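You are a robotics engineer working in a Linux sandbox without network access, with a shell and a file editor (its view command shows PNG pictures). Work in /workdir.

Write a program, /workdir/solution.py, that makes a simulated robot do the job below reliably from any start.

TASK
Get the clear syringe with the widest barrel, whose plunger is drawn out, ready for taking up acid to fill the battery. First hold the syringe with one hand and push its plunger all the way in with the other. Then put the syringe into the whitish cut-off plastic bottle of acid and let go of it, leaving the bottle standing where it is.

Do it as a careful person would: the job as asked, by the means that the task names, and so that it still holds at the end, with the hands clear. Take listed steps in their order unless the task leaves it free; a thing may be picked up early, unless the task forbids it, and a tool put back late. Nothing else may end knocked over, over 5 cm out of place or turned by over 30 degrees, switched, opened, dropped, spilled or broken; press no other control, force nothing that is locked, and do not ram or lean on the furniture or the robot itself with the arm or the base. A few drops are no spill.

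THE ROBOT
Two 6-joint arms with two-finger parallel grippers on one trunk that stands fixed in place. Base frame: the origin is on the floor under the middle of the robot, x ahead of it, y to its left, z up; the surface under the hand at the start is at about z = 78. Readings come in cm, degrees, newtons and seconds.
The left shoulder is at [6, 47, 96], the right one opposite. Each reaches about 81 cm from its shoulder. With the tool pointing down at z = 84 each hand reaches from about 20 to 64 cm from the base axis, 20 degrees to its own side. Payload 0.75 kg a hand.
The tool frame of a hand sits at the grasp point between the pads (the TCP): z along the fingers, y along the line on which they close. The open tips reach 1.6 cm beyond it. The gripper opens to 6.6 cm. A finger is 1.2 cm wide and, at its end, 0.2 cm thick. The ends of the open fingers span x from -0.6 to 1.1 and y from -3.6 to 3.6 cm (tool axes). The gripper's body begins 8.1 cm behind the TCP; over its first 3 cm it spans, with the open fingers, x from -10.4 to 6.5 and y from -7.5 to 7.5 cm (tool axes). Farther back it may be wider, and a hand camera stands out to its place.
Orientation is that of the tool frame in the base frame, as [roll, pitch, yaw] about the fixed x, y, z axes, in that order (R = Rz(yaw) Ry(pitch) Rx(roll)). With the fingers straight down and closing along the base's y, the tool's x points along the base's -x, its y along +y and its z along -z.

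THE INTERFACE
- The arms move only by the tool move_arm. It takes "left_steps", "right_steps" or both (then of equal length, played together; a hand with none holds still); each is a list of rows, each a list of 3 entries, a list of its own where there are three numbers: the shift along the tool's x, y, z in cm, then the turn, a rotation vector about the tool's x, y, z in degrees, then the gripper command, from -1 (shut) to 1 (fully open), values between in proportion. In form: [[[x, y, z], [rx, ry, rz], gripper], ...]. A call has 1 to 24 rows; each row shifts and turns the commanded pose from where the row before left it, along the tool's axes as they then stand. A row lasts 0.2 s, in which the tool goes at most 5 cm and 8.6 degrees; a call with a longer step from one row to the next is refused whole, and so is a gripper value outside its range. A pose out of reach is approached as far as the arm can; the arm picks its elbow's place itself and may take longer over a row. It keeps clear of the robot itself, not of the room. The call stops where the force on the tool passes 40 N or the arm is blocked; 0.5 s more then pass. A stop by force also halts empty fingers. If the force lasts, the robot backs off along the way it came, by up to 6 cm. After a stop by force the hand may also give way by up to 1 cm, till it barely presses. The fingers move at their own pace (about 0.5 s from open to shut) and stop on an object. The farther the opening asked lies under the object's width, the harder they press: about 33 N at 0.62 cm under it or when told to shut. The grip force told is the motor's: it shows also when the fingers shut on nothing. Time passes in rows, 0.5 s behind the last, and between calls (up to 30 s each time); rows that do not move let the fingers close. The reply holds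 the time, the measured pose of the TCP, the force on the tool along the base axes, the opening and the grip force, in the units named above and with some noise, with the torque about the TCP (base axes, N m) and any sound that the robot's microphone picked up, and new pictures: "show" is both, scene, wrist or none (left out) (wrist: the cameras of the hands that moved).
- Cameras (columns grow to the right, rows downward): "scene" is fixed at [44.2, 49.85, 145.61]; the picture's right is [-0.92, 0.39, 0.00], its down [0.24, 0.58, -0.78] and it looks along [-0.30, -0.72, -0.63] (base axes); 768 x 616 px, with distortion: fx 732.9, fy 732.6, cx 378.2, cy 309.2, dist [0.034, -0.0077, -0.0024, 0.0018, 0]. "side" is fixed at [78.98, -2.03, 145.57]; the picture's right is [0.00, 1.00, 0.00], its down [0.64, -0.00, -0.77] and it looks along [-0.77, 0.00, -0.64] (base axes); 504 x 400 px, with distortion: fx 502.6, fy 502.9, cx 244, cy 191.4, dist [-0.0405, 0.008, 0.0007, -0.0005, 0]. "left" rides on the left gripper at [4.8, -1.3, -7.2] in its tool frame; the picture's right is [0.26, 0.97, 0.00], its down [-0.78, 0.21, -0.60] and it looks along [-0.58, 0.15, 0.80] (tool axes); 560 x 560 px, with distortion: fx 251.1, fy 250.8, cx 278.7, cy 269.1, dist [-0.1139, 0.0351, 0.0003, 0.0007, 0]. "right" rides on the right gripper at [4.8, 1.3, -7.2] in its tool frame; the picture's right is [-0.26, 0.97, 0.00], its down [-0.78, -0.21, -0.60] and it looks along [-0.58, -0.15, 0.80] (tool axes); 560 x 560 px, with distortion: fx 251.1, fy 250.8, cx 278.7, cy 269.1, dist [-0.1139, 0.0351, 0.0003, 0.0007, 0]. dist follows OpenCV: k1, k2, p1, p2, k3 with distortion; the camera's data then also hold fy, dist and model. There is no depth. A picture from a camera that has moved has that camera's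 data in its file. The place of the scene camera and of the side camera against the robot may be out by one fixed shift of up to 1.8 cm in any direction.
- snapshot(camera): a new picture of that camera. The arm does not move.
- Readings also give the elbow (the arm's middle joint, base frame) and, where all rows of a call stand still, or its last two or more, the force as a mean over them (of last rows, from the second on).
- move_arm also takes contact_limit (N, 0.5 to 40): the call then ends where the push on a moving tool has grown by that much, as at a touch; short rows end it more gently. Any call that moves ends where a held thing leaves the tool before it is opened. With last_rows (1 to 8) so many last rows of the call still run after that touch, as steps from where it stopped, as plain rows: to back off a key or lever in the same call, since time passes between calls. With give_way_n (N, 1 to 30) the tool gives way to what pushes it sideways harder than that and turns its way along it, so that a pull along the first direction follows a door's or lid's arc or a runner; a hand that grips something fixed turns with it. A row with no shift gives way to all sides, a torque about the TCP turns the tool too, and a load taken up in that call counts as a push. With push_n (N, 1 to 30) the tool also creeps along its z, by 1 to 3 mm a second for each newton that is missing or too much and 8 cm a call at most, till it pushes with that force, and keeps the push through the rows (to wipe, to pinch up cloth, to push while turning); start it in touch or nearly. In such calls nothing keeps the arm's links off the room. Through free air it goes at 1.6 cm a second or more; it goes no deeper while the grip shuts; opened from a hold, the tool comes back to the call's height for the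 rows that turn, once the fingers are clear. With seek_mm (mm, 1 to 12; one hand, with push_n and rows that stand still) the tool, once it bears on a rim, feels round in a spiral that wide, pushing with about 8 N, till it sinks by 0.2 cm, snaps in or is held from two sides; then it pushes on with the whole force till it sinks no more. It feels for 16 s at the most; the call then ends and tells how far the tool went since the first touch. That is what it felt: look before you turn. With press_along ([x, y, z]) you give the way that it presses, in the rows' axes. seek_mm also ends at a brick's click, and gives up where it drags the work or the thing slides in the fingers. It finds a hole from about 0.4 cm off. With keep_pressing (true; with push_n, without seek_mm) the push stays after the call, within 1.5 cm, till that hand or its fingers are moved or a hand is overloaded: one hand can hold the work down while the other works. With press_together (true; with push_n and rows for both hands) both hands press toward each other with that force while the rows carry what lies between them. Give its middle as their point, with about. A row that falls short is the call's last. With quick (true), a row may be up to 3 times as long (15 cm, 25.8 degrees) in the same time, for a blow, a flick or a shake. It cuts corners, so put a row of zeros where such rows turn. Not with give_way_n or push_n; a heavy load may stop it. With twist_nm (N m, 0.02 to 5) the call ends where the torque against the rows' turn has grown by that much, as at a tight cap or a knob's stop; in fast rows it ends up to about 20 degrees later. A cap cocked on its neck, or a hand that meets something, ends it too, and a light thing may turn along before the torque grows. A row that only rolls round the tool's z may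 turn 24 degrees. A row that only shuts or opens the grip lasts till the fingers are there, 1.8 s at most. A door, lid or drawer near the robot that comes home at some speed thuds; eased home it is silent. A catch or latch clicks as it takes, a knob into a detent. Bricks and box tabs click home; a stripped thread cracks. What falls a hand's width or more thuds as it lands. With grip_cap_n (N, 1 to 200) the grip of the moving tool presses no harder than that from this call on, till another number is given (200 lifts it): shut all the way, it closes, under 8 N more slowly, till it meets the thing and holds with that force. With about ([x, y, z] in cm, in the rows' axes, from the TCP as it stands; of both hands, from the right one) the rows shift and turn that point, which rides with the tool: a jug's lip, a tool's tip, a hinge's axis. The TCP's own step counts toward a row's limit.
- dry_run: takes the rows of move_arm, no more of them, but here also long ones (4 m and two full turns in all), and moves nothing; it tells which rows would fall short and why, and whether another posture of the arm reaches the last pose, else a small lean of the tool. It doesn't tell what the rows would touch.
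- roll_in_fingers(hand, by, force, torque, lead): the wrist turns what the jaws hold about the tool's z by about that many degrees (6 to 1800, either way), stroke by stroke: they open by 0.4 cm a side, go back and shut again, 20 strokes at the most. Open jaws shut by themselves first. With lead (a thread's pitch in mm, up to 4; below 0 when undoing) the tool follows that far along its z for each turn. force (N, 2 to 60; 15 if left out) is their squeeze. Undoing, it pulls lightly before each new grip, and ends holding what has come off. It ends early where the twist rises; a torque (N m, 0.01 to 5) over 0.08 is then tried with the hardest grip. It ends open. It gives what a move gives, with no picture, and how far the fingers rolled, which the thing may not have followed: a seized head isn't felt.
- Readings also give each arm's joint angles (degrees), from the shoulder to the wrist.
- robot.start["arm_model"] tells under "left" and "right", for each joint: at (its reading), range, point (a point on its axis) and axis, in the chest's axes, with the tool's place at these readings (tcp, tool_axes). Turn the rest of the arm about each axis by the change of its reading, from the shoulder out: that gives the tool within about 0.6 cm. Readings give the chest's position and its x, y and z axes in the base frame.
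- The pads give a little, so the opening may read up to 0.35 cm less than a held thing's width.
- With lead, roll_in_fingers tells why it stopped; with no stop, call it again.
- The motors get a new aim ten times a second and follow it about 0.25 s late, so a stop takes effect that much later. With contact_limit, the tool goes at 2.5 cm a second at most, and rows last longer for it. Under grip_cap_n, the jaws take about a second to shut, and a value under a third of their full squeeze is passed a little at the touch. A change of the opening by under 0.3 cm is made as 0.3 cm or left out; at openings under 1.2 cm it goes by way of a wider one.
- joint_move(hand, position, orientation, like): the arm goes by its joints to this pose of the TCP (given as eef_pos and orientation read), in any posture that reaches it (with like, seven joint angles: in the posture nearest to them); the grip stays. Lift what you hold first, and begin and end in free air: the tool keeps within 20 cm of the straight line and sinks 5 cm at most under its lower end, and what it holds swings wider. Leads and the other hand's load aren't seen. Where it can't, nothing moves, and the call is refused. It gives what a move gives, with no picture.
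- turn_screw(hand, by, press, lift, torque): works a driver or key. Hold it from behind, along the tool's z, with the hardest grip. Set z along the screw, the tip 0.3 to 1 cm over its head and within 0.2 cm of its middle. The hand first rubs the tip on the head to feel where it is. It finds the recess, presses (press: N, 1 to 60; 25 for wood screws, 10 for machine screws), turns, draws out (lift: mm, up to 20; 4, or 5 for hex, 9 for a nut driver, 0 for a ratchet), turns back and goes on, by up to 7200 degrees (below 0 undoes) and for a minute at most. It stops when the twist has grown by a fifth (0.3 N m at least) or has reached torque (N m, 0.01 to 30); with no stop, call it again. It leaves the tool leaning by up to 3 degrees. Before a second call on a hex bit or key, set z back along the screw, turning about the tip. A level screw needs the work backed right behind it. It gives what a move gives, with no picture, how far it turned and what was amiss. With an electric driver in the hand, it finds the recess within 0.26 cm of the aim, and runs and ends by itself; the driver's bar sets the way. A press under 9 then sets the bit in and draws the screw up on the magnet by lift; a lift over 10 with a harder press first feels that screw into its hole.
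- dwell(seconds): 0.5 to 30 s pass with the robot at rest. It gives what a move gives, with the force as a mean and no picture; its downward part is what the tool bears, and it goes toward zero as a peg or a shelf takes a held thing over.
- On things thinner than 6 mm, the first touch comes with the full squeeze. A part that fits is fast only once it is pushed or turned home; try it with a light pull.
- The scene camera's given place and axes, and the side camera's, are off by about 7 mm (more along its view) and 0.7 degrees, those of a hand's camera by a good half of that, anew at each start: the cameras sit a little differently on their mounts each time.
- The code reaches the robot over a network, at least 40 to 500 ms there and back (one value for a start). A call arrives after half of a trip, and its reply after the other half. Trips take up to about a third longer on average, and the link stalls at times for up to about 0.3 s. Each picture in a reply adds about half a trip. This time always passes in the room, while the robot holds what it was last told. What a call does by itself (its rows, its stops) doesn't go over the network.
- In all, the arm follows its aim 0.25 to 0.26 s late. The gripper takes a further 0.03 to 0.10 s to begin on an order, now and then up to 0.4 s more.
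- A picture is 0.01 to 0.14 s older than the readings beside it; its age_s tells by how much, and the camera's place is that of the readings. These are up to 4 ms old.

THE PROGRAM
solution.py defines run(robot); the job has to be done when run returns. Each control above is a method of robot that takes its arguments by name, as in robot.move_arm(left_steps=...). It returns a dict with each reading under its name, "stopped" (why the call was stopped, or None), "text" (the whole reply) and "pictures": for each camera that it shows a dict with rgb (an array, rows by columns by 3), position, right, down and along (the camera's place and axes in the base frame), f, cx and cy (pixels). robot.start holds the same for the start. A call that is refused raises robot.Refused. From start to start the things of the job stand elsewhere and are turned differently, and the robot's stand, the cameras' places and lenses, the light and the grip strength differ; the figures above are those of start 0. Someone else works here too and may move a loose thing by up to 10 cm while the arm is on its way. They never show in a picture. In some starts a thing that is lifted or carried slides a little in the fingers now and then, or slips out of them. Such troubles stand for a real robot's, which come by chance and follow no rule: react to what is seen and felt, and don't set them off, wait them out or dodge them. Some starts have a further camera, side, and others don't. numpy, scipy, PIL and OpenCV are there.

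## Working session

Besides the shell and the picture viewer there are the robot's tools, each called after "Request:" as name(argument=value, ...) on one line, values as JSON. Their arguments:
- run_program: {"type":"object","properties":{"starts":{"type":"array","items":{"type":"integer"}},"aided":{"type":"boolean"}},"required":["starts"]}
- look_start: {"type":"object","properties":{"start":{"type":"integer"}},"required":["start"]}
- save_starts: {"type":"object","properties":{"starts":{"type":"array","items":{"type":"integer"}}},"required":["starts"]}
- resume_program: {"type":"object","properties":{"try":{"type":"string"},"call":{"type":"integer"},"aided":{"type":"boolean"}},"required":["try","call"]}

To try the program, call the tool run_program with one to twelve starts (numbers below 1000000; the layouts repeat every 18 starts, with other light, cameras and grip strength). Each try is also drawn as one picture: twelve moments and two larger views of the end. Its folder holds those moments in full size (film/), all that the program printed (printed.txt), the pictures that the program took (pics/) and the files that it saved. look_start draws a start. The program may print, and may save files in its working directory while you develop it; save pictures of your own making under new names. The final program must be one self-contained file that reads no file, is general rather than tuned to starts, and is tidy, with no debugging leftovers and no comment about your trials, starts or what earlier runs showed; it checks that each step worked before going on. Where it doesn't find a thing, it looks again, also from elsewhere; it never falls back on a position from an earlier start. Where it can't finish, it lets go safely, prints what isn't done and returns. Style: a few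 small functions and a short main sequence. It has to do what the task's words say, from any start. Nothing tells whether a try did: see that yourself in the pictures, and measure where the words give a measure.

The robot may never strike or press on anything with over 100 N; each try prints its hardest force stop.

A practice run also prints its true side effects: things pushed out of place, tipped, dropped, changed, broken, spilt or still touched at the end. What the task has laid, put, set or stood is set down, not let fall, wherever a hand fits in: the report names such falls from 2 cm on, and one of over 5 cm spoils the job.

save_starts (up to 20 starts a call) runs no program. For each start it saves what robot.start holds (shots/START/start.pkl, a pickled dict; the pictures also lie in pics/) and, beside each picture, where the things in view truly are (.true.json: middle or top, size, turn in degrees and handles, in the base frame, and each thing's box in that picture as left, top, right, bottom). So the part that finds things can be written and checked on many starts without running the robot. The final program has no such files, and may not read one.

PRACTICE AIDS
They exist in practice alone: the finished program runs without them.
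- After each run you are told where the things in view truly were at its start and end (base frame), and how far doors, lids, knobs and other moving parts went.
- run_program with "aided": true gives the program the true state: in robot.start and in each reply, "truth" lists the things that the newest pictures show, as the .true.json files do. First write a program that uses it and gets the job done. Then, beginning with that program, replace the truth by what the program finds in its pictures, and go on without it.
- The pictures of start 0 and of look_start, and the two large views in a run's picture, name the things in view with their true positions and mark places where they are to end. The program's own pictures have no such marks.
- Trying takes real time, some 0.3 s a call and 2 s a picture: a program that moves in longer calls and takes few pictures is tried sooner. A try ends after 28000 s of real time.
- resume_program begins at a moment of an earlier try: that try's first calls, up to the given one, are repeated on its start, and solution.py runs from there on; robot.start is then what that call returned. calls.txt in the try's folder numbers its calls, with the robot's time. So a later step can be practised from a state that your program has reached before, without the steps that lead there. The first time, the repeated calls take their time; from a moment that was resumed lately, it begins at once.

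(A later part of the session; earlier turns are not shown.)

Request:
run_program(starts=[9,16,3,13], aided=true)

```text
start 9: the program ran to its end; ended at 293 s after 197 calls; force stops 0; side effects: none; picture: runs/014_start9/film.png
truly, at the start (base frame, cm): wide syringe middle [37.0, 2.8, 78.7], turned -130.0 degrees; wide syringe plunger middle [41.4, 8.0, 78.9], slid to 3.5 (shut 0.0, open 4.2); cut-off plastic bottle middle [39.3, -16.5, 84.3], turned 104.0 degrees; blue and yellow business card middle [51.8, 10.2, 78.0], turned 1.0 degrees; white business card middle [51.8, 15.8, 78.0], turned 1.0 degrees
truly, at the end (base frame, cm): wide syringe middle [39.2, -15.8, 85.2], turned 96.0 degrees; wide syringe plunger middle [39.5, -18.4, 87.3], slid to 0.06 (shut 0.0, open 4.2); cut-off plastic bottle middle [39.3, -16.5, 84.3], turned 104.0 degrees; black meter lead middle [50.1, -47.2, 78.3]; red probe lead middle [50.3, -53.0, 78.2]; voltmeter dial middle [60.2, -46.0, 81.5], turned to 0.0 degrees (shut 0.0, open 55.0); red test probe middle [58.9, -37.3, 78.8], turned -8.0 degrees; voltmeter clip jaw middle [57.1, -33.0, 78.5], turned to -0.0 degrees (shut 0.0, open 27.0); voltmeter clip middle [57.2, -32.0, 78.5], turned 5.0 degrees
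truly, parts that move: wide syringe plunger slides from 0 (shut) to 42 (open) mm: 35 at the start, -0 to 35 on the way, 0.6 at the end; voltmeter dial turns from 0 (shut) to 55 (open) degrees: 0 at the start, 0 to 0 on the way, 0 at the end; voltmeter clip jaw turns from 0 (shut) to 27 (open) degrees: -0 at the start, -0 to -0 on the way, -0 at the end; tweezers arm turns from 0 (shut) to 5 (open) degrees: -0 at the start, -0 to -0 on the way, -0 at the end
hook 9 rear
Trouble: test.
Done: the plunger is in and the syringe is in the bottle.

start 16: the program ran to its end; ended at 556 s after 327 calls; force stops 0; side effects: none; picture: runs/014_start16/film.png
truly, at the start (base frame, cm): wide syringe middle [53.2, 8.9, 78.7], turned -7.0 degrees; wide syringe plunger middle [46.5, 9.6, 78.9], slid to 3.5 (shut 0.0, open 4.2); cut-off plastic bottle middle [60.3, -11.7, 84.3], turned -73.0 degrees
truly, at the end (base frame, cm): wide syringe middle [53.7, -18.7, 78.7], turned -176.0 degrees; wide syringe plunger middle [57.0, -18.5, 78.8], slid to 0.0 (shut 0.0, open 4.2); cut-off plastic bottle middle [63.4, -10.2, 84.3], turned -72.0 degrees
truly, parts that move: wide syringe plunger slides from 0 (shut) to 42 (open) mm: 35 at the start, -0 to 35 on the way, 0 at the end; voltmeter clip jaw turns from 0 (shut) to 27 (open) degrees: -0 at the start, -0 to -0 on the way, -0 at the end; tweezers arm turns from 0 (shut) to 5 (open) degrees: -0 at the start, -0 to -0 on the way, -0 at the end; voltmeter dial turns from 0 (shut) to 55 (open) degrees: 0 at the start, 0 to 0 on the way, 0 at the end
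hook 16 rear
Trouble: test.
Trouble: the right hand met something on its way.
Trouble: the right hand met something on its way.
Trouble: the right hand met something on its way.
Trouble: the left arm does not reach its goal.
Trouble: the left arm does not reach its goal.
Trouble: the left arm does not reach its goal.
Not done: the syringe is not in the bottle.

start 3: the program ran to its end; ended at 200 s after 144 calls; force stops 0; side effects: none; picture: runs/014_start3/film.png
truly, at the start (base frame, cm): wide syringe middle [42.6, 14.5, 78.7], turned 73.0 degrees; wide syringe plunger middle [40.7, 8.0, 78.9], slid to 3.5 (shut 0.0, open 4.2); cut-off plastic bottle middle [53.2, -9.8, 84.3], turned 178.0 degrees
truly, at the end (base frame, cm): wide syringe middle [53.9, -9.6, 85.2], turned 30.0 degrees; wide syringe plunger middle [51.8, -10.8, 87.4], slid to -0.0 (shut 0.0, open 4.2); cut-off plastic bottle middle [53.2, -9.8, 84.3], turned 178.0 degrees
truly, parts that move: wide syringe plunger slides from 0 (shut) to 42 (open) mm: 35 at the start, -0 to 35 on the way, -0 at the end; voltmeter clip jaw turns from 0 (shut) to 27 (open) degrees: -0 at the start, -0 to -0 on the way, -0 at the end; voltmeter dial turns from 0 (shut) to 55 (open) degrees: 0 at the start, 0 to 0 on the way, 0 at the end; fan switch turns from -12 (shut) to 12 (open) degrees: -12 at the start, -12 to -12 on the way, -12 at the end; tweezers arm turns from 0 (shut) to 5 (open) degrees: -0 at the start, -0 to -0 on the way, -0 at the end
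hook 3 blind
Done: the plunger is in and the syringe is in the bottle.

start 13: the program ran to its end; ended at 236 s after 148 calls; force stops 0; side effects: none; picture: runs/014_start13/film.png
truly, at the start (base frame, cm): wide syringe middle [44.2, 1.0, 78.7], turned -88.0 degrees; wide syringe plunger middle [44.0, 7.8, 78.9], slid to 3.5 (shut 0.0, open 4.2); cut-off plastic bottle middle [37.7, -22.7, 84.3], turned -178.0 degrees; blue and yellow business card middle [56.9, 10.1, 78.0], turned 0.0 degrees; white business card middle [56.8, 15.7, 78.0], turned 0.0 degrees
truly, at the end (base frame, cm): wide syringe middle [37.1, -23.1, 85.2], turned -162.0 degrees; wide syringe plunger middle [39.6, -22.3, 87.2], slid to -0.0 (shut 0.0, open 4.2); cut-off plastic bottle middle [37.7, -22.7, 84.3], turned -178.0 degrees; black meter lead middle [55.1, -47.2, 78.3]; red probe lead middle [55.3, -53.0, 78.2]
truly, parts that move: wide syringe plunger slides from 0 (shut) to 42 (open) mm: 35 at the start, -0 to 35 on the way, -0 at the end; voltmeter clip jaw turns from 0 (shut) to 27 (open) degrees: -0 at the start, -0 to -0 on the way, -0 at the end; voltmeter dial turns from 0 (shut) to 55 (open) degrees: 0 at the start, 0 to 0 on the way, 0 at the end; tweezers arm turns from 0 (shut) to 5 (open) degrees: -0 at the start, -0 to -0 on the way, -0 at the end
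hook 13 dropcruise
Trouble: the left arm was stopped: the syringe has left its fingers.
Done: the plunger is in and the syringe is in the bottle.
```

```bash
cd /workdir && cat dev/build.sh && wc -l src/*.py && cat src/a_vision.py
```

```text
cd /workdir; cat src/a_vision.py src/b_arm.py src/c_steps.py > dev/sol.py
if [ "$1" = final ]; then cp dev/sol.py solution.py; else cat dev/sol.py $@ dev/wrap.py > solution.py; fi
python3 -c "import solution"; rm -rf __pycache__
  329 src/a_vision.py
  169 src/b_arm.py
  339 src/c_steps.py
  837 total
"""Push the syringe's plunger in and put the syringe into the bottle of acid.

One hand (the holder) lifts the syringe by its barrel and holds it needle down. The other (the
pusher) presses the plunger home with its shut fingertips, takes the syringe over by its rear end
and lowers it into the bottle, so that no finger gets into the acid. Lengths in cm, angles in degrees.
"""
from contextlib import suppress
from itertools import product
from typing import NamedTuple

import cv2
import numpy as np
from scipy.spatial.transform import Rotation

AHEAD, LEFT, UP = np.eye(3)
TABLE = 78.0
MAT_DEPTH = 27.0                       # of the black mat along the bench's front edge
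RIM, BOTTLE_HALF = TABLE + 12.3, np.array([4.9, 3.6])
CRUISE = RIM + 16                      # fingertip height at which any hand passes over the bottle

# Places along the syringe's axis (its z), from the finger flange toward the plunger.
NEEDLE, HUB, BARREL_GRIP, REAR_GRIP, THUMB_REST = -9.2, -6.3, -3.0, -0.7, 1.2
STROKE, STOPPER, AXIS_HEIGHT = 4.2, 0.65, 0.75

# In the tool frame: the point between the fingertips, and one finger's edge as its camera sees it.
TIP = np.array([0.25, 0.0, 1.6])
FINGER_EDGE = np.array([[1.5, 2.11, -2.75], [0.74, 0.02, 1.55], [-0.24, 0.05, 1.65],
                        [-2.83, 0.71, -5.29], [-2.64, 0.72, -5.69]])
# Outermost points of the fingers, gripper body, cameras and wrist, from the fingertips.
HAND = np.array([[x, side * y, z] for side in (-1, 1) for x, y, z in [
    (0, 2.5, -1.5), (0, 6, -6), (3, 3, -7), (-3, 3, -7), (6.5, 1.5, -8.5), (3.5, 7.5, -9.7), (-3.5, 7.5, -9.7),
    (-7, 2.5, -9.7), (-10.7, 2.5, -9.7), (-11.5, 2.5, -14), (4, 4, -16), (-4, 4, -16), (5, 5, -22), (-5, 5, -22)]])
OPEN, STILL, SHORT = 6.6, [[0, 0, 0], [0, 0, 0]], "out of reach"

CLEAR, FAIR, FAINT = 0.55, 0.42, 0.35  # how well an outline fits a picture
TOO_HARD = 7.0                         # cost from which a plan is not taken
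ATTEMPTS = 7

RANDOM = np.random.default_rng(0)


class Trouble(Exception):
    """A step did not work."""


# ---------------------------------------------------------------- geometry

class Pose(NamedTuple):
    p: np.ndarray
    R: np.ndarray

    @property
    def z(self):
        return self.R[:, 2]

    def at(self, points):
        return self.p + np.asarray(points) @ self.R.T

    def moved(self, shift):
        return Pose(self.p + shift, self.R)

    def advanced(self, distance):
        return self.moved(distance * self.z)

    def inverse(self):
        return Pose(-self.p @ self.R, self.R.T)

    def __matmul__(self, other):
        return Pose(self.at(other.p), self.R @ other.R)


class Seen(NamedTuple):
    score: float
    pose: Pose
    drawn: float = 0.0


class Plan(NamedTuple):
    cost: float
    pose: Pose


class Bench(NamedTuple):
    front: float
    bottle: Pose


def unit(v):
    return v / np.linalg.norm(v, axis=-1, keepdims=True)


def level(v):
    return unit(v * [1, 1, 0])


def turn(rotation_vector):
    return Rotation.from_rotvec(rotation_vector, degrees=True).as_matrix()


def frame(z, x):
    """Axes with this z, and x as near to the given one as can be."""
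    z = unit(z)
    x = unit(x - (x @ z) * z)
    return np.column_stack([x, np.cross(z, x), z])


def leaning(way, angle):
    """Straight down, tilted by an angle toward a level direction."""
    return turn(angle * np.cross(way, UP)) @ -UP


def apart(a, b):
    return np.linalg.norm((a - b)[..., :2], axis=-1)


def off_mat(point, front, margin):
    return max(abs(point[0] - front - MAT_DEPTH / 2) - MAT_DEPTH / 2 + margin, 0)


def circle(count):
    angles = np.arange(count) * 2 * np.pi / count
    return np.column_stack([np.cos(angles), np.sin(angles), 0 * angles])


def prism(section, *levels):
    """Corners of a solid that has this section at each (scale, height)."""
    return np.vstack([section * scale + UP * height for scale, height in levels])


def bench_grid(step, front, depth=MAT_DEPTH):
    x, y = np.meshgrid(np.arange(front - 8, front + depth + 5, step), np.arange(-60, 60, step), indexing="ij")
    return np.stack([x, y, np.full_like(x, TABLE)], axis=-1)


def best(sightings):
    return max(sightings, key=lambda seen: seen.score, default=Seen(0.0, None))


def clear(seen, thing, score=CLEAR):
    if seen.score < score:
        raise Trouble(f"the {thing} is not to be seen where it should be")
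    return seen


def cheapest(plans):
    return min(plans, key=lambda plan: plan.cost)


# ---------------------------------------------------------------- seeing

class View:
    """A picture and its camera."""

    def __init__(self, picture, shift=0.0):
        self.camera = picture
        self.place = np.asarray(picture["position"]) + shift
        self.axes = np.array([picture[name] for name in ("right", "down", "along")])
        self.rgb = cv2.GaussianBlur(np.float32(picture["rgb"]), (0, 0), 0.7)
        self.light = self.rgb[..., 1:].mean(axis=2)
        self.turquoise = self.rgb[..., 1:].min(axis=2) - self.rgb[..., 0]

    def project(self, points):
        c = self.camera
        x, y, depth = np.moveaxis((points - self.place) @ self.axes.T, -1, 0)
        x, y = x / np.maximum(depth, 0.1), y / np.maximum(depth, 0.1)
        k1, k2, p1, p2, k3 = c.get("dist", np.zeros(5))
        r2 = np.minimum(x * x + y * y, 3.0)
        gain = 1 + r2 * (k1 + r2 * (k2 + r2 * k3))
        u = x * gain + 2 * p1 * x * y + p2 * (r2 + 2 * x * x)
        v = y * gain + 2 * p2 * x * y + p1 * (r2 + 2 * y * y)
        return np.stack([c["f"] * u + c["cx"], c.get("fy", c["f"]) * v + c["cy"]], axis=-1)

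    def light_at(self, points):
        return sample(self.light, self.project(points))


def sample(image, pixels):
    """The image's values at these pixels; NaN outside it."""
    table = np.float32(np.clip(pixels, -9, 9999)).reshape(-1, pixels.shape[-2], 2)
    return cv2.remap(image, table, None, cv2.INTER_LINEAR, borderValue=np.nan).reshape(pixels.shape[:-1])


def contrast(inside, outside):
    step = np.nan_to_num(inside - outside)
    return step / (np.abs(step) + 25)


def peaks(values, size, count):
    """Indices of the highest local maxima."""
    values = np.float32(np.nan_to_num(values))
    rows, columns = np.nonzero((values >= cv2.dilate(values, np.ones((size, size)))) & (values > 0))
    order = np.argsort(-values[rows, columns])[:count]
    return rows[order], columns[order]


def outline(parts, solid):
    """Points round convex parts (or along open lines), as weights of the corners, with outward normals."""
    corners = np.float32(np.vstack(parts))
    chains = np.split(np.arange(len(corners)), np.cumsum([len(part) for part in parts])[:-1])
    if solid:
        hulls = [chain[cv2.convexHull(corners[chain], returnPoints=False)[:, 0]] for chain in chains]
        chains = [np.append(hull, hull[0]) for hull in hulls]
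    gap = max(sum(cv2.arcLength(corners[chain], False) for chain in chains) / 150, 1e-3)
    weights, normals, one = [np.zeros(len(corners))], [np.zeros(2)], np.eye(len(corners))
    for chain in chains:
        sides = np.diff(corners[chain], axis=0)
        lengths = np.linalg.norm(sides, axis=1)
        ends = np.cumsum(lengths)
        others = [corners[other] for other in chains if solid and other is not chain]
        for way in np.arange(gap / 2, ends[-1], gap):
            i = np.searchsorted(ends, way)
            share = (ends[i] - way) / lengths[i]
            weight = share * one[chain[i]] + (1 - share) * one[chain[i + 1]]
            if all(cv2.pointPolygonTest(other, tuple(weight @ corners), True) < -0.5 for other in others):
                weights.append(weight)
                normals.append(sides[i, ::-1] * [1, -1] / lengths[i])
    return np.array(weights), np.array(normals)


def fit(view, shape, spread, solid=True, rounds=20, count=400):
    """The parameters near zero at which a shape's outline is most clearly light inside and dark outside."""
    mean, covariance = np.zeros(len(spread)), np.eye(len(spread))
    for k in range(rounds):
        tries = RANDOM.multivariate_normal(mean, covariance, count * (5 if k < 2 else 1))
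        tries[0] = mean
        parts = [view.project(part) for part in shape(tries * spread)]
        weights, normals = outline([part[0] for part in parts], solid)
        pixels = weights @ np.concatenate(parts, axis=1)
        across = normals * np.clip(np.std(((pixels - pixels[0]) * normals).sum(axis=2)), 1.2, 6)
        scores = contrast(sample(view.light, pixels - across), sample(view.light, pixels + across)).mean(axis=1)
        elite = tries[np.argsort(0.002 * (tries ** 2).sum(axis=1) - scores)[:count // 10]]
        covariance = 0.7 * (elite - mean).T @ (elite - mean) / len(elite) + 0.3 * covariance
        mean = elite.mean(axis=0)
    return mean * spread, float(scores[0])


def fit_pose(view, parts, guess, spread):
    """Fit a solid near a guessed pose; spread is for shifts and turns along its own axes, then for its shape."""
    def shape(q):
        axes = (guess.R @ turn(q[:, 3:6])).transpose(0, 2, 1)
        return [part @ axes + guess.at(q[:, None, :3]) for part in parts(q[:, 6:])]
    q, score = fit(view, shape, spread)
    return score, guess @ Pose(q[:3], turn(q[3:6])), q[6:]


def fit_syringe(view, guess, drawn, shifts, turns, slide=0.0):
    def parts(extra):
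        out = np.clip(drawn + extra, 0, STROKE)[:, :, None] * UP
        flange = np.array([[1.4, 0.8, 0], [-1.4, 0.8, 0], [-1.4, -0.8, 0], [1.4, -0.8, 0]])
        return [prism(circle(16), (0.77, THUMB_REST), (0.77, THUMB_REST - 0.18)) + out,
                prism(circle(4), (0.33, THUMB_REST - 0.18), (0.33, -4.72)) + out,
                prism(flange, (1, 0), (1, -0.15)), prism(circle(8), (0.37, HUB + 0.6), (0.2, HUB - 0.7))]
    score, pose, extra = fit_pose(view, parts, guess, [*shifts, *turns, slide])
    return Seen(score, pose, np.clip(drawn + extra[0], 0, STROKE))


def fit_lying(view, hub, way, shift):
    """Fit a syringe that lies on either edge of its flange, with its plunger in or out."""
    poses = [Pose(hub, axes).advanced(-HUB) for axes in (frame(way, np.cross(UP, way)), frame(way + 0.11 * UP, UP))]
    return best(fit_syringe(view, pose, drawn, [shift] * 3, [2, 2, 3], 0.6)
                for pose, drawn in product(poses, (0.5, STROKE - 1)))


def fit_bottle(view, guess, shifts, yaw):
    section = np.sign(circle(24)) * np.abs(circle(24)) ** 0.7 * [*BOTTLE_HALF, 0]
    body = prism(section, (0.9, 0), (1, 0.8), (1, RIM - TABLE))
    return Seen(*fit_pose(view, lambda extra: [body], guess, [*shifts, 0, 0, yaw])[:2])


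def fit_fingers(view, tips, width):
    """How far the open fingers lie from where their camera should see them, along the tool's axes."""
    def shape(q):
        return [tips.at((FINGER_EDGE[::side] + width / 2 * LEFT) * [1, side, 1] - TIP + q[:, None]) for side in (-1, 1)]
    return fit(view, shape, np.full(3, 0.4), solid=False)


def plunger_gap(view, syringe):
    """How far the plunger is drawn, by how far from the turquoise hub its white rod meets the black stopper."""
    places = np.arange(-0.6, HUB - 1.5, -0.05)
    across = np.outer(np.linspace(-0.35, 0.35, 15), unit(np.cross(syringe.z, view.place - syringe.p)))
    strip = view.project(syringe.at(places[:, None, None] * UP) + across)
    light, tint = (np.nan_to_num(np.quantile(sample(image, strip), 0.75, axis=1))
                   for image in (view.light, view.turquoise))
    hub = (tint >= tint.max() / 2).argmax()
    rod = cv2.dilate(light[:hub + 1], np.ones(5)).ravel()
    return places[(rod <= (rod.min() * rod.max()) ** 0.5).argmax()] - places[hub] - STOPPER


def search_syringe(view, front):
    """Look on and round the mat for a turquoise hub with a white plunger in line with it."""
    grid, ways = bench_grid(0.2, front) + AXIS_HEIGHT * UP, circle(180)
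    tint = np.nan_to_num(sample(view.turquoise, view.project(grid)))
    tint = cv2.GaussianBlur(tint, (0, 0), 1.5) - cv2.GaussianBlur(tint, (0, 0), 6)
    spots = peaks(tint, 9, 60)
    rods = np.arange(2, 11, 0.3)[:, None, None] * ways
    aside = np.cross(UP, ways)
    guesses = []
    for hub, strength in zip(grid[spots], tint[spots]):
        beside = np.maximum(view.light_at(hub + rods + aside), view.light_at(hub + rods - aside))
        ridge = np.nan_to_num(view.light_at(hub + rods) - beside).mean(axis=0)
        way = ridge.argmax()
        guesses.append((ridge[way] * strength ** 0.5, hub, ways[way]))
    guesses.sort(key=lambda guess: -guess[0])
    return best(fit_lying(view, hub, way, 0.4) for _, hub, way in guesses[:3])


def search_bottle(view, front):
    """Look for a pale column; the farther off the mat it stands, the less it is believed."""
    grid = bench_grid(0.7, front)
    near = level(view.place - grid)
    aside = np.cross(UP, near)
    wall = [view.light_at(grid + 3 * near + side * aside + height * UP)
            for side, height in product((-2.5, 0, 2.5), (1.5, 4.5, 7.5, 10.5))]
    mat = [view.light_at(grid + 6.5 * (x * aside + y * near)) for x, y, _ in circle(12)[:7]]
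    pale, dark = np.sort(wall, axis=0)[2], np.sort(mat, axis=0)[3]
    fits = (fit_bottle(view, Pose(foot, turn(yaw * UP)), [1.2, 1.2, 0.3], 25)
            for foot, yaw in product(grid[peaks((pale - dark) / (dark + 30), 11, 4)], (0, 90)))
    return best(Seen(seen.score - 0.03 * off_mat(seen.pose.p, front, 3), seen.pose) for seen in fits)


def mat_front(views):
    """The x of the bench's front edge, from where the black mat meets the brown wood behind it."""
    grid = bench_grid(0.5, 24, 56)[:, 40:180]
    brown = 0
    for view in views:
        tint = (view.rgb[..., 0] - view.light) / (view.rgb[..., 0] + view.light + 40)
        top = sample(np.clip(tint, -0.03, 0.15), view.project(grid))
        brown += np.nan_to_num(top[6:] - top[:-6]).mean(axis=1)
    return grid[3 + np.convolve(brown, np.ones(5), "same").argmax(), 0, 0] - MAT_DEPTH
```

```bash
cd /workdir && cat src/b_arm.py
```

```text
# ---------------------------------------------------------------- moving

def snapshot(robot, camera):
    return robot.snapshot(camera=camera)["pictures"][camera]


class Arm:
    """One arm and what it holds. Its poses are those of the point between the fingertips."""

    def __init__(self, robot, name, readings):
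        self.robot, self.name, self.readings = robot, name, readings
        model = readings["arm_model"][name]
        joints = np.array([*model["point"][1::2], model["tcp"]])
        self.shoulder = joints[0] + readings["chest position"]
        self.side = np.sign(self.shoulder[1])
        self.upper, self.fore, self.hand = np.linalg.norm(np.diff(joints, axis=0), axis=1)
        self.home = Pose(self.shoulder + [22, -5 * self.side, 14], frame(-UP, -AHEAD))
        self.aim, self.opening = self.pose, OPEN
        self.camera_error = None
        self.held, self.drawn = None, 0.0

    @property
    def pose(self):
        axes = Rotation.from_euler("xyz", self.readings[self.name + "_orientation"], degrees=True).as_matrix()
        return Pose(self.readings[self.name + "_eef_pos"] + axes @ TIP, axes)

    @property
    def width(self):
        return self.readings[self.name + "_grip_width"]

    @property
    def syringe(self):
        return self.pose @ self.held

    def outward(self, point):
        return level(point - self.shoulder)

    def view(self):
        self.play([STILL])
        return View(snapshot(self.robot, self.name), -self.pose.R @ self.camera_error)

    def posture(self, pose):
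        """The wrist's distance from the shoulder, the upper arm's lean and the three wrist angles."""
        wrist = pose.at(-TIP - self.hand * UP) - self.shoulder
        reach = np.linalg.norm(wrist)
        links = np.array([self.upper, self.fore])
        bends = np.arccos(np.clip((links ** 2 + reach ** 2 - links[::-1] ** 2) / (2 * links * reach), -1, 1))
        upper, fore = np.arccos(wrist[2] / reach) + bends * [-1, 1]
        forearm = Rotation.from_euler("ZY", [np.arctan2(wrist[1], wrist[0]), fore]).as_matrix()
        m = forearm.T @ pose.R
        return reach, *np.degrees([upper, np.arctan2(m[1, 2], m[0, 2]), np.arccos(np.clip(m[2, 2], -1, 1)),
                                   np.arctan2(m[2, 1], -m[2, 0])])

    def strain(self, pose):
        """Zero for a pose that the arm takes with ease, else about how many cm it lies beyond that."""
        reach, upper, swivel, pitch, roll = self.posture(pose)
        angles = np.array([upper - 64, abs(swivel) - 160, pitch - 118, 25 - pitch, abs(roll) - 168])
        return max(reach - 57.5, 22 - reach, 0) + np.maximum(angles, 0).sum() / 4

    def reachable(self, pose):
        """The pose, leaning outward about the fingertips as little as the arm's length and its wrist need."""
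        for lean in np.arange(0, 50, 0.5):
            leaned = Pose(pose.p, turn(lean * np.cross(self.outward(pose.p), UP)) @ pose.R)
            reach, _, _, pitch, _ = self.posture(leaned)
            if reach < 58.3 and pitch < 123:
                return leaned
        raise Trouble(f"the {self.name} arm does not reach its goal")

    def path(self, goal, count):
        """Poses on a straight line to the goal, kept within reach and within the wrist's roll."""
        first, last = (np.array(self.posture(pose))[[2, 4]] for pose in (self.aim, self.reachable(goal)))
        if abs(last[1] - first[1]) > 338:
            last[1] += 360 * np.sign(first[1])
        poses = [self.aim]
        for t in np.arange(1, count + 1) / count:
            z = (1 - t) * self.aim.z + t * goal.z
            pose = self.reachable(Pose((1 - t) * self.aim.p + t * goal.p, frame(z, poses[-1].R[:, 0])))
            _, _, swivel, _, roll = self.posture(pose)
            wanted = np.clip((1 - t) * first.sum() + t * last.sum() - swivel, -172, 172)
            poses.append(Pose(pose.p, pose.R @ turn((wanted - roll) * UP)))
        return poses

    def rows(self, goal, step):
        count = int(np.linalg.norm(goal.p - self.aim.p) / step) + 1
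        while count < 200:
            poses = self.path(goal, count)
            tools = [Pose(pose.at(-TIP), pose.R) for pose in poses]
            steps = [before.inverse() @ after for before, after in zip(tools, tools[1:])]
            rows = np.array([[p, Rotation.from_matrix(R).as_rotvec(degrees=True)] for p, R in steps])
            excess = (np.linalg.norm(rows, axis=2) / [4.8, 8]).max()
            if excess <= 1:
                return poses[-1], rows.tolist()
            count = int(count * excess) + 1
        raise Trouble(f"the {self.name} arm has no smooth way to its goal")

    def play(self, rows):
        rows = [[*row, 2 * self.opening / OPEN - 1] for row in rows]
        for first in range(0, len(rows), 24):
            try:
                self.readings.update(self.robot.move_arm(**{self.name + "_steps": rows[first:first + 24]}))
                stopped = self.readings["stopped"] or SHORT in self.readings["text"] and SHORT
            except self.robot.Refused as refusal:
                stopped = refusal
            if self.held and self.width < 0.3:
                self.held, stopped = None, "the syringe has left its fingers"
            if stopped:
                self.aim = self.pose
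                raise Trouble(f"the {self.name} arm was stopped: {stopped}")

    def go(self, goal, step=2.5):
        self.aim, rows = self.rows(goal, step)
        self.play(rows)
        if np.linalg.norm(self.aim.p - self.pose.p) > 5:
            self.aim = self.pose
            raise Trouble(f"the {self.name} arm did not follow")

    def anchor(self):
        """Command the present pose outright, since the rows of a broken-off move leave the aim in doubt."""
        with suppress(self.robot.Refused):
            position, orientation, like = (self.readings[self.name + reading]
                                           for reading in ("_eef_pos", "_orientation", "_joint angles"))
            reply = self.robot.joint_move(hand=self.name, position=position, orientation=orientation, like=like)
            self.aim = self.pose
            self.readings.update(reply)

    def grip(self, opening):
        self.opening, self.held = opening, None
        self.play([STILL] * 3)

    def nudge(self, goal, advance, slack=0.01):
        """Advance the aim along the goal's axis and centre on it, by the wrist: the big joints stick."""
        gap = goal.p - self.pose.p
        gap -= (gap @ goal.z) * goal.z
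        gap *= 0.8 * (1 - slack / max(np.linalg.norm(gap), slack))
        swing = np.degrees(np.cross(goal.z, gap) / (self.hand + TIP[2]))
        swing /= max(np.linalg.norm(swing), 1)
        roll = Rotation.from_matrix(goal.R @ self.pose.R.T).as_rotvec(degrees=True) @ self.aim.z
        self.go(Pose(self.aim.p + gap + advance * goal.z, turn(swing + roll * self.aim.z) @ self.aim.R), 0.5)

    def ease(self, goal):
        """Creep along the goal's axis up to it, but only while on that axis."""
        for _ in range(30):
            *aside, ahead = (goal.p - self.pose.p) @ goal.R
            centred = np.hypot(*aside) < 0.5 + abs(ahead) / 5
            if centred and ahead < 0.15:
                return
            if (self.aim.p - self.pose.p) @ goal.z > 2.5:
                break
            self.nudge(goal, centred * min(ahead, max(1.0, ahead / 2)))
        raise Trouble(f"the {self.name} hand met something on its way")

    def withdraw(self, distance):
        self.go(self.pose.advanced(-distance), 1.0)

    def travel(self, goal):
        """Go over the bottle's height, and come down along the goal's axis."""
        def raised(pose):
            return pose.moved(max(CRUISE - pose.p[2], 0) * UP)
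        if self.aim.p[2] < CRUISE - 1:
            self.go(raised(self.aim))
        if goal.p[2] < CRUISE - 1:
            self.go(raised(goal))
        self.go(goal)

    def park(self):
        if np.linalg.norm(self.pose.p - self.home.p) > 3:
            self.travel(self.home)
```

```bash
cd /workdir && cat src/c_steps.py
```

```text
# ---------------------------------------------------------------- planning

def crowding(points, bench):
    """By how many cm these points come too near the bottle."""
    return np.minimum(8.5 - apart(points, bench.bottle.p), RIM + 3 - points[:, 2]).max(initial=0)


def behind(syringe, place, side):
    """The pose of a hand in line with the syringe that would close on the flange's long edges."""
    return syringe @ Pose(place * UP, frame(-UP, side * AHEAD))


def plan_grasp(arm, syringe, bench):
    def plan(along, across):
        axes = turn(along * np.cross(way, UP) + across * way) @ frame(-UP, way)
        pose = Pose(spot, axes)
        awkward = arm.strain(pose) + arm.strain(pose.advanced(-8)) + crowding(pose.at(HAND), bench)
        return Plan(awkward + max(along / 10, -along / 5) + abs(across) / 8, pose)
    way, spot = level(syringe.z), np.array([*syringe.at(BARREL_GRIP * UP)[:2], TABLE])
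    return cheapest(plan(*leans) for leans in product(range(-10, 21, 5), range(-15, 16, 5)))


def plan_presenting(holder, pusher, bench):
    """The holder's pose with the plunger up, and which way round the pusher comes (see behind)."""
    def plan(depth, y, height, lean, azimuth, side):
        flange = np.array([bench.front + depth, y, TABLE + height])
        axes = frame(-leaning(pusher.outward(flange), lean), turn(-holder.side * azimuth * UP) @ AHEAD)
        syringe = Pose(flange, axes @ frame(holder.held.z, UP).T @ holder.held.R)
        hold, high, low = syringe @ holder.held.inverse(), behind(syringe, 9, side), behind(syringe, -2, side)
        points = np.vstack([hold.at(HAND), low.at(HAND), syringe.at(NEEDLE * UP)])
        sight = low.R @ [-0.35, 0, 1]
        backdrop = flange - height * sight / sight[2]
        awkward = holder.strain(hold) + pusher.strain(high) + pusher.strain(low)
        close = crowding(points, bench) + max(TABLE + 4.5 - points[:, 2].min(), 0)
        glare = max(off_mat(backdrop, bench.front, 6.5), 13 - apart(backdrop, bench.bottle.p))
        liking = lean / 10 + height / 10 + abs(azimuth - 90) / 60 + abs(depth - 12) / 10
        return Plan(awkward + 2 * close + glare / 4 + liking, hold), side
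    options = product((4, 8, 12), range(-20, 21, 5), (18, 21, 25), (0, 10, 20, 30), (75, 90, 105), (-1, 1))
    plan, side = min((plan(*option) for option in options), key=lambda choice: choice[0].cost)
    return plan.pose, side


def plan_dip(arm, bottle):
    """The syringe's pose in the bottle, leaning no more than the arm needs."""
    def plan(lean):
        syringe = Pose(middle, frame(-leaning(arm.outward(middle), lean), arm.outward(middle))).advanced(2.6)
        return Plan(lean / 8 + sum(arm.strain(behind(syringe, place, -1)) for place in (-1, 13)), syringe)
    middle = np.array([*bottle.p[:2], RIM - 3])
    return cheapest(map(plan, range(0, 33, 2)))


def plan_laying(arm, bench):
    """The hand's pose with the syringe's needle on the middle of the mat, lying as flat as can be."""
    def plan(depth, y, yaw, tilt):
        axes = turn(yaw * UP) @ turn(-tilt * LEFT) @ frame(-UP, AHEAD)
        ends = ends_in_hand @ axes.T
        tips = np.array([bench.front + depth, y, TABLE + AXIS_HEIGHT]) - [*ends.mean(axis=0)[:2], ends[:, 2].min()]
        pose = Pose(tips, axes)
        points = np.vstack([pose.at(HAND), tips + ends])
        close = crowding(points, bench) + max(TABLE + 0.7 - points[:, 2].min(), 0)
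        return Plan(arm.strain(pose) + 3 * close + np.ptp(ends[:, 2]) + (abs(y) + abs(depth - 14)) / 10, pose)
    ends_in_hand = arm.held.at([NEEDLE * UP, THUMB_REST * UP])
    options = product((9, 14, 19), range(-18, 19, 6), range(0, 360, 45), range(-50, 51, 10))
    return cheapest(plan(*option) for option in options)


# ---------------------------------------------------------------- the steps

def calibrate(arm):
    """Find how the hand's camera truly sits, from its dark fingers against the light room."""
    arm.grip(OPEN)
    wrist, pictures = arm.aim.advanced(-arm.hand), []
    for tilt in (15, 30, 45):
        arm.go(Pose(wrist.p, turn(-tilt * LEFT) @ wrist.R).advanced(arm.hand))
        pictures.append(snapshot(arm.robot, arm.name))
    lightest = dict(pictures[-1], rgb=np.max([picture["rgb"] for picture in pictures], axis=0))
    error, score = fit_fingers(View(lightest), arm.pose, arm.width)
    clear(Seen(score, arm.pose), f"{arm.name} hand")
    arm.camera_error = error


def fixed_views(robot):
    return [View(snapshot(robot, camera)) for camera in ("scene", "side") if camera in robot.start["pictures"]]


def looks(arms, front):
    """Sets of views of the bench: by the fixed cameras, again with both arms aside, then by each free hand."""
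    yield fixed_views(arms[0].robot)
    for arm in arms:
        arm.park()
    yield fixed_views(arms[0].robot)
    for arm in arms:
        views = []
        for depth, y in [] if arm.held else [(3, 28), (17, 28), (17, 8), (3, 8)]:
            arm.grip(OPEN)
            arm.travel(Pose(np.array([min(front + depth, 52), arm.side * y, CRUISE]), arm.home.R))
            views.append(arm.view())
        arm.park()
        yield views


def find(thing, arms, front):
    search, enough = {"syringe": (search_syringe, CLEAR), "bottle": (search_bottle, FAIR)}[thing]
    for views in looks(arms, front):
        seen = best(search(view, front) for view in views)
        if seen.score >= enough:
            return seen.pose
    raise Trouble(f"the {thing} is nowhere to be seen")


def survey(arms):
    for arm in arms:
        if arm.camera_error is None:
            calibrate(arm)
        if not arm.held:
            arm.park()
    front = mat_front(map(View, arms[0].robot.start["pictures"].values()))
    return Bench(front, find("bottle", arms, front))


def check_held(arm):
    """See how the syringe sits in the hand."""
    seen = fit_syringe(arm.view(), arm.syringe, arm.drawn, [0.2, 0.15, 0.6], [3, 4, 6])
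    if seen.score > FAINT:
        arm.held = arm.pose.inverse() @ seen.pose


def touch_down(arm, goal):
    """Creep to a pose on the bench until the hand lags because the bench bears it, then take the load off."""
    goal = goal.advanced(min(goal.p[2] - TABLE, 0))
    arm.ease(goal.advanced(-1.3))
    free = max(arm.pose.p[2] - arm.aim.p[2], 0.4)
    for _ in range(11):
        height = arm.pose.p[2]
        arm.nudge(goal, 0.3)
        lag = arm.pose.p[2] - arm.aim.p[2]
        if height - 0.1 < arm.pose.p[2] < goal.p[2] + 0.85 and lag > free + 0.25:
            return arm.go(arm.aim.moved(lag * UP))
        if lag > free + 1.2:
            break
    raise Trouble(f"the {arm.name} hand did not come down on the bench")


def hover(arm, syringe, bench):
    """Bring the hand close over the lying syringe. Gives the syringe as that hand sees it."""
    arm.grip(OPEN)
    arm.travel(plan_grasp(arm, syringe, bench).pose.advanced(-11))
    view = arm.view()
    nearby = fit_lying(view, syringe.at(HUB * UP), level(syringe.z), 1.3)
    seen = clear(best([nearby, search_syringe(view, bench.front)]), "syringe", FAIR)
    if apart(seen.pose.p, syringe.p) > 6 or seen.pose.z @ syringe.z < 0.9:
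        raise Trouble("the syringe has been moved")
    arm.grip(3.0)
    arm.go(plan_grasp(arm, seen.pose, bench).pose.advanced(-4), 1.0)
    return clear(fit_syringe(arm.view(), seen.pose, seen.drawn, [0.6, 0.5, 0.6], [2, 3, 3], 0.3), "syringe", FAIR)


def pick_up(arm, syringe, bench):
    seen = hover(arm, syringe, bench)
    spot = seen.pose.at(BARREL_GRIP * UP)
    grasp = Pose(spot, frame(arm.aim.z, seen.pose.z))
    touch_down(arm, grasp.advanced(AXIS_HEIGHT + 0.2))
    arm.grip(0)
    if not 0.8 < arm.width < 1.8:
        arm.grip(4.0)
        raise Trouble("the fingers missed the barrel")
    arm.held, arm.drawn = grasp.advanced(AXIS_HEIGHT).inverse() @ seen.pose, seen.drawn
    arm.withdraw(4.5)
    check_held(arm)
    if not 1.8 < arm.held.p @ arm.held.z < 5:
        raise Trouble("the fingers are not on the middle of the barrel")


def lay_down(arm, bench):
    arm.travel(plan_laying(arm, bench).pose.moved(9 * UP))
    check_held(arm)
    goal = plan_laying(arm, bench).pose
    arm.go(goal.moved(4 * UP))
    with suppress(Trouble):
        arm.go(goal.moved(-0.7 * UP), 0.4)
    arm.grip(3.0)
    arm.withdraw(5)
    arm.park()


def choose_hands(arms, bench):
    """Holder, pusher and the syringe's pose. The pusher first brings it over if only it reaches it."""
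    def effort(roles):
        return min(plan_grasp(roles[0], syringe, bench).cost, TOO_HARD) + plan_dip(roles[1], bench.bottle).cost
    syringe = find("syringe", arms, bench.front)
    holder, pusher = min(arms, arms[::-1], key=effort)
    if plan_grasp(holder, syringe, bench).cost > max(TOO_HARD, plan_grasp(pusher, syringe, bench).cost):
        pick_up(pusher, syringe, bench)
        lay_down(pusher, bench)
        syringe = find("syringe", arms, bench.front)
    return holder, pusher, syringe


def line_up(holder, pusher, side, distance):
    """Bring the open pusher behind the syringe. Gives the syringe's pose in the holder as the pusher sees it."""
    held = holder.held
    for back, shift in ((3.0, 1.3), (0, 0.5)):
        goal = behind(holder.pose @ held, THUMB_REST + holder.drawn + distance + back, side)
        pusher.go(goal, 1.0)
        seen = fit_syringe(pusher.view(), holder.pose @ held, holder.drawn, [shift, shift, 0.7], [3, 3, 8])
        held = holder.pose.inverse() @ clear(seen, "syringe").pose
    return held


def present(holder, pusher, bench):
    pose, side = plan_presenting(holder, pusher, bench)
    holder.travel(pose)
    pusher.grip(4.0)
    pusher.travel(behind(holder.syringe, 14, side))
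    return side


def push_plunger(holder, pusher, side):
    """Press on the thumb rest until it goes no farther, and see that the plunger is home."""
    held = line_up(holder, pusher, side, 2.5)
    pusher.grip(0)
    pusher.ease(behind(holder.pose @ held, THUMB_REST + holder.drawn + 0.3, side))
    places = []
    for _ in range(22):
        pusher.nudge(behind(holder.pose @ held, 0, side), 0.7, slack=0.25)
        places.append((holder.pose @ held).inverse().at(pusher.pose.p)[2])
        stalled = sum(place < places[-1] + 0.25 for place in places) - 1
        if places[-1] < THUMB_REST - 1.5 or stalled >= (2 if places[-1] < THUMB_REST + 0.8 else 7):
            break
    pusher.withdraw(4)
    holder.drawn = min(holder.drawn, plunger_gap(holder.view(), holder.syringe))
    if holder.drawn > 0.32:
        raise Trouble("the plunger is not all the way in")
    holder.drawn = pusher.drawn = 0.0


def take_over(holder, pusher, side):
    pusher.grip(4.0)
    held = line_up(holder, pusher, side, 1.5)
    grasp = behind(holder.pose @ held, REAR_GRIP, side)
    pusher.ease(grasp)
    pusher.grip(0)
    if not 1.1 < pusher.width < 2.1:
        pusher.grip(4.0)
        raise Trouble("the fingers missed the flange")
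    pusher.held = Pose(grasp.p, pusher.pose.R).inverse() @ holder.pose @ held
    holder.grip(4.0)
    holder.withdraw(8)
    holder.park()


def look_at_bottle(arm, bottle):
    """Bring the hand over the bottle. Gives its view, and the bottle as seen in it."""
    arm.travel(behind(plan_dip(arm, bottle).pose, 17, -1))
    view = arm.view()
    seen = best(fit_bottle(view, bottle.moved(2.5 * way), [1.2, 1.2, 0.4], 8) for way in circle(5))
    return view, clear(seen, "bottle", FAINT)


def in_bottle(arm, bottle):
    """Whether the syringe is seen afloat in the bottle, leaning whichever way."""
    view, seen = look_at_bottle(arm, bottle)
    guesses = (Pose(seen.pose.p + 7.3 * UP, frame(way + UP, flange)).advanced(4.4)
               for way in circle(10) for flange in (UP, np.cross(UP, way)))
    return best(fit_syringe(view, guess, 0, [0.6, 0.6, 0.4], [8, 8, 40]) for guess in guesses).score > CLEAR


def put_into_bottle(arm, bottle):
    def dip():
        syringe = plan_dip(arm, bottle).pose
        return Pose(syringe.p, frame(syringe.z, -arm.held.R[0, 0] * syringe.R[:, 0])) @ arm.held.inverse()
    score, bottle, _ = look_at_bottle(arm, bottle)[1]
    check_held(arm)
    arm.go(dip().advanced(-13), 1.0)
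    for distance in (7, 0):
        bottle = clear(fit_bottle(arm.view(), bottle, [0.5, 0.5, 0.2], 3), "bottle", 0.55 * score).pose
        arm.ease(dip().advanced(-distance))
    arm.grip(arm.width + 0.9)
    arm.go(arm.pose.moved(5 * UP), 1.0)
    if not in_bottle(arm, bottle):
        raise Trouble("the syringe is not to be seen in the bottle")


def back_off(arms):
    """Draw the hands out of whatever they were at, the empty ones first."""
    for arm in sorted(arms, key=lambda arm: bool(arm.held)):
        with suppress(Trouble):
            arm.anchor()
            if not arm.held:
                arm.grip(max(arm.opening, 2.4))
            if arm.pose.z[2] < -0.7 and arm.pose.p[2] < CRUISE + 2:
                arm.withdraw(10)


def free_hands(arms, bench):
    for arm in sorted(arms, key=lambda arm: bool(arm.held)):
        if arm.held:
            lay_down(arm, bench)
        arm.park()


def prepare(arms, bench):
    """Get the plunger pushed in. Gives the hand that then holds the syringe by its rear end."""
    free_hands(arms, bench)
    holder, pusher, syringe = choose_hands(arms, bench)
    pick_up(holder, syringe, bench)
    side = present(holder, pusher, bench)
    push_plunger(holder, pusher, side)
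    take_over(holder, pusher, side)
    return pusher


def still_prepared(carrier, bottle):
    """Whether, after a mishap, the syringe is in a hand that reaches the bottle, or in the bottle."""
    return plan_dip(carrier, bottle).cost < TOO_HARD if carrier.held else in_bottle(carrier, bottle)


def run(robot):
    readings = dict(robot.start)
    arms = [Arm(robot, name, readings) for name in ("left", "right")]
    bench = carrier = None
    for _ in range(ATTEMPTS):
        try:
            bench = survey(arms)
            if not (carrier and still_prepared(carrier, bench.bottle)):
                carrier = prepare(arms, bench)
            if carrier.held:
                put_into_bottle(carrier, bench.bottle)
            print("Done: the plunger is in and the syringe is in the bottle.")
            break
        except Trouble as trouble:
            print(f"Trouble: {trouble}.")
            back_off(arms)
    else:
        print("Not done: the syringe is not in the bottle" + ("." if carrier else ", and its plunger may be out."))
    with suppress(Trouble):
        free_hands(arms, bench)
```

```bash
cd /workdir && sh dev/build.sh && cat dev/wrap.py && ls runs | tail -20
```

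```text
# ======== development logging
import pickle as _pk, inspect as _in, time as _tm, traceback as _tb
np.set_printoptions(precision=2, suppress=True, linewidth=250)
_T=[]; _FITS=[]; _ARMS=[]
def _where():
    return '>'.join(f.function for f in _in.stack(0)[::-1] if not f.function.startswith(('_','<')) and f.function not in ('run','play','go','best','call','main','fit_pose','cheapest') and f.filename==_where.__code__.co_filename)
def _log(*a): _T.append(' '.join(str(x) for x in a))
def _truth(r):
    T={t['name']:t for t in r.get('truth') or []}; o=''
    if 'wide syringe' in T: o+=f" SYR {T['wide syringe']['centre']}"
    if 'wide syringe plunger' in T: o+=f" ax {T['wide syringe plunger'].get('axis')} now {T['wide syringe plunger'].get('now')}"
    if 'cut-off plastic bottle' in T: o+=f" BOT {T['cut-off plastic bottle']['centre']} {T['cut-off plastic bottle']['yaw']}"
    return o
class _Robot:
    def __init__(s,r): s._r=r; s.start=r.start; s.Refused=r.Refused; s.n=0
    def snapshot(s,camera):
        r=s._r.snapshot(camera=camera); s.n+=1; _log(s.n,'   pic',camera,_truth(r)); return r
    def __getattr__(s,name):
        def call(**k):
            r=getattr(s._r,name)(**k); s.n+=1; o=f"{s.n} t{r['time_s']} {_where()}"
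            for a in _ARMS:
                old=a.pose; keep=a.readings; a.readings=dict(keep,**r); p=a.pose; w=a.width; a.readings=keep
                if a.name+'_steps' in k or k.get('hand')==a.name:
                    o+=f" {a.name[0].upper()} {p.p} lag {p.p-a.aim.p} z {p.z} Fz {r[a.name+'_contact_force'][2]} w {w} q {np.round(np.delete(r[a.name+'_joint angles'],2)).astype(int)}"
                elif np.linalg.norm(old.p-p.p)>0.05: o+=f" ({a.name[0]} moved {p.p-old.p})"
            extra=[l for l in r['text'].split('\n') if l.strip() and not l.startswith(('left_','right_','chest','time_s'))]
            _log(o,r['stopped'] or '',*extra); return r
        return call
_init=Arm.__init__
def _init2(s,*a): _init(s,*a); _ARMS.append(s)
Arm.__init__=_init2
_nudge=Arm.nudge
def _nudge2(s,goal,*a,**k):
    _nudge(s,goal,*a,**k); _T[-1]+=f" GAP {(goal.p-s.pose.p)@goal.R}"
Arm.nudge=_nudge2
_fit=fit
def fit(view,shape,spread,solid=True,**k):
    q,sc=_fit(view,shape,spread,solid,**k)
    parts=[view.project(p)[0] for p in shape(q[None])]; W,N=outline(parts,solid); px=(W@np.vstack(parts))[1:]
    w=_where()
    if _FITS and _FITS[-1]['view'] is view and _FITS[-1]['where']==w:
        if sc>_FITS[-1]['score']: _FITS[-1].update(score=sc,px=px)
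    else: _FITS.append(dict(view=view,where=w,score=sc,px=px))
    return q,sc
_fp=fit_pose
def fit_pose(view,parts,guess,spread):
    r=_fp(view,parts,guess,spread)
    if r[0]>=_FITS[-1]['score']: _FITS[-1].update(guess=tuple(guess),pose=tuple(r[1]))
    return r
_pg=plunger_gap
def plunger_gap(view,s):
    r=_pg(view,s); _FITS.append(dict(view=view,where=_where()+'>>',score=r,px=view.project(s.at(np.outer([0,-4.72,HUB],UP))),guess=tuple(s))); return r
def _show(x):
    if isinstance(x,Pose): return f"<{x.p} z{x.z} x{x.R[:,0]}>"
    if isinstance(x,Arm): return x.name
    if isinstance(x,tuple): return '('+' '.join(map(_show,x))+')'
    return f'{x:.2f}' if isinstance(x,float) else str(x)
def _spy(name):
    f=globals()[name]
    def _g(*a,**k):
        t=_tm.process_time(); r=f(*a,**k)
        _log('      =',name,_show(r),f'[fit {len(_FITS)-1}] {_tm.process_time()-t:.1f}s',_show(a[0].held) if name=='check_held' else '', f"score {_FITS[-1]['score']:.2f}" if _FITS else '', a[0].camera_error if name=='calibrate' else ''); return r
    globals()[name]=_g
for _n in 'calibrate clear survey find check_held plan_grasp plan_presenting plan_laying choose_hands line_up in_bottle plunger_gap sight_bottle bottle_moved'.split():
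    if _n in globals(): _spy(_n)
_print=print
def print(*a): _log('PRINT',*a); _print(*a)
_run=run
def run(robot):
    try: _log('start',_truth(robot.start)); _run(_Robot(robot))
    except Exception: print(_tb.format_exc()[-200:])
    finally:
        open('trace.txt','w').write('\n'.join(_T)+'\n')
        _pk.dump([dict(f,view=None,place=f['view'].place,camera=dict(f['view'].camera,rgb=cv2.imencode('.png',np.uint8(f['view'].camera['rgb']))[1])) for f in _FITS],open('fits.pkl','wb'))
011_start71
011_start72
012_start1
012_start12
012_start2
012_start4
012_start5
012_start6
012_start7
012_start9
013_start13
013_start16
013_start2
013_start3
013_start7
013_start9
014_start13
014_start16
014_start3
014_start9
```

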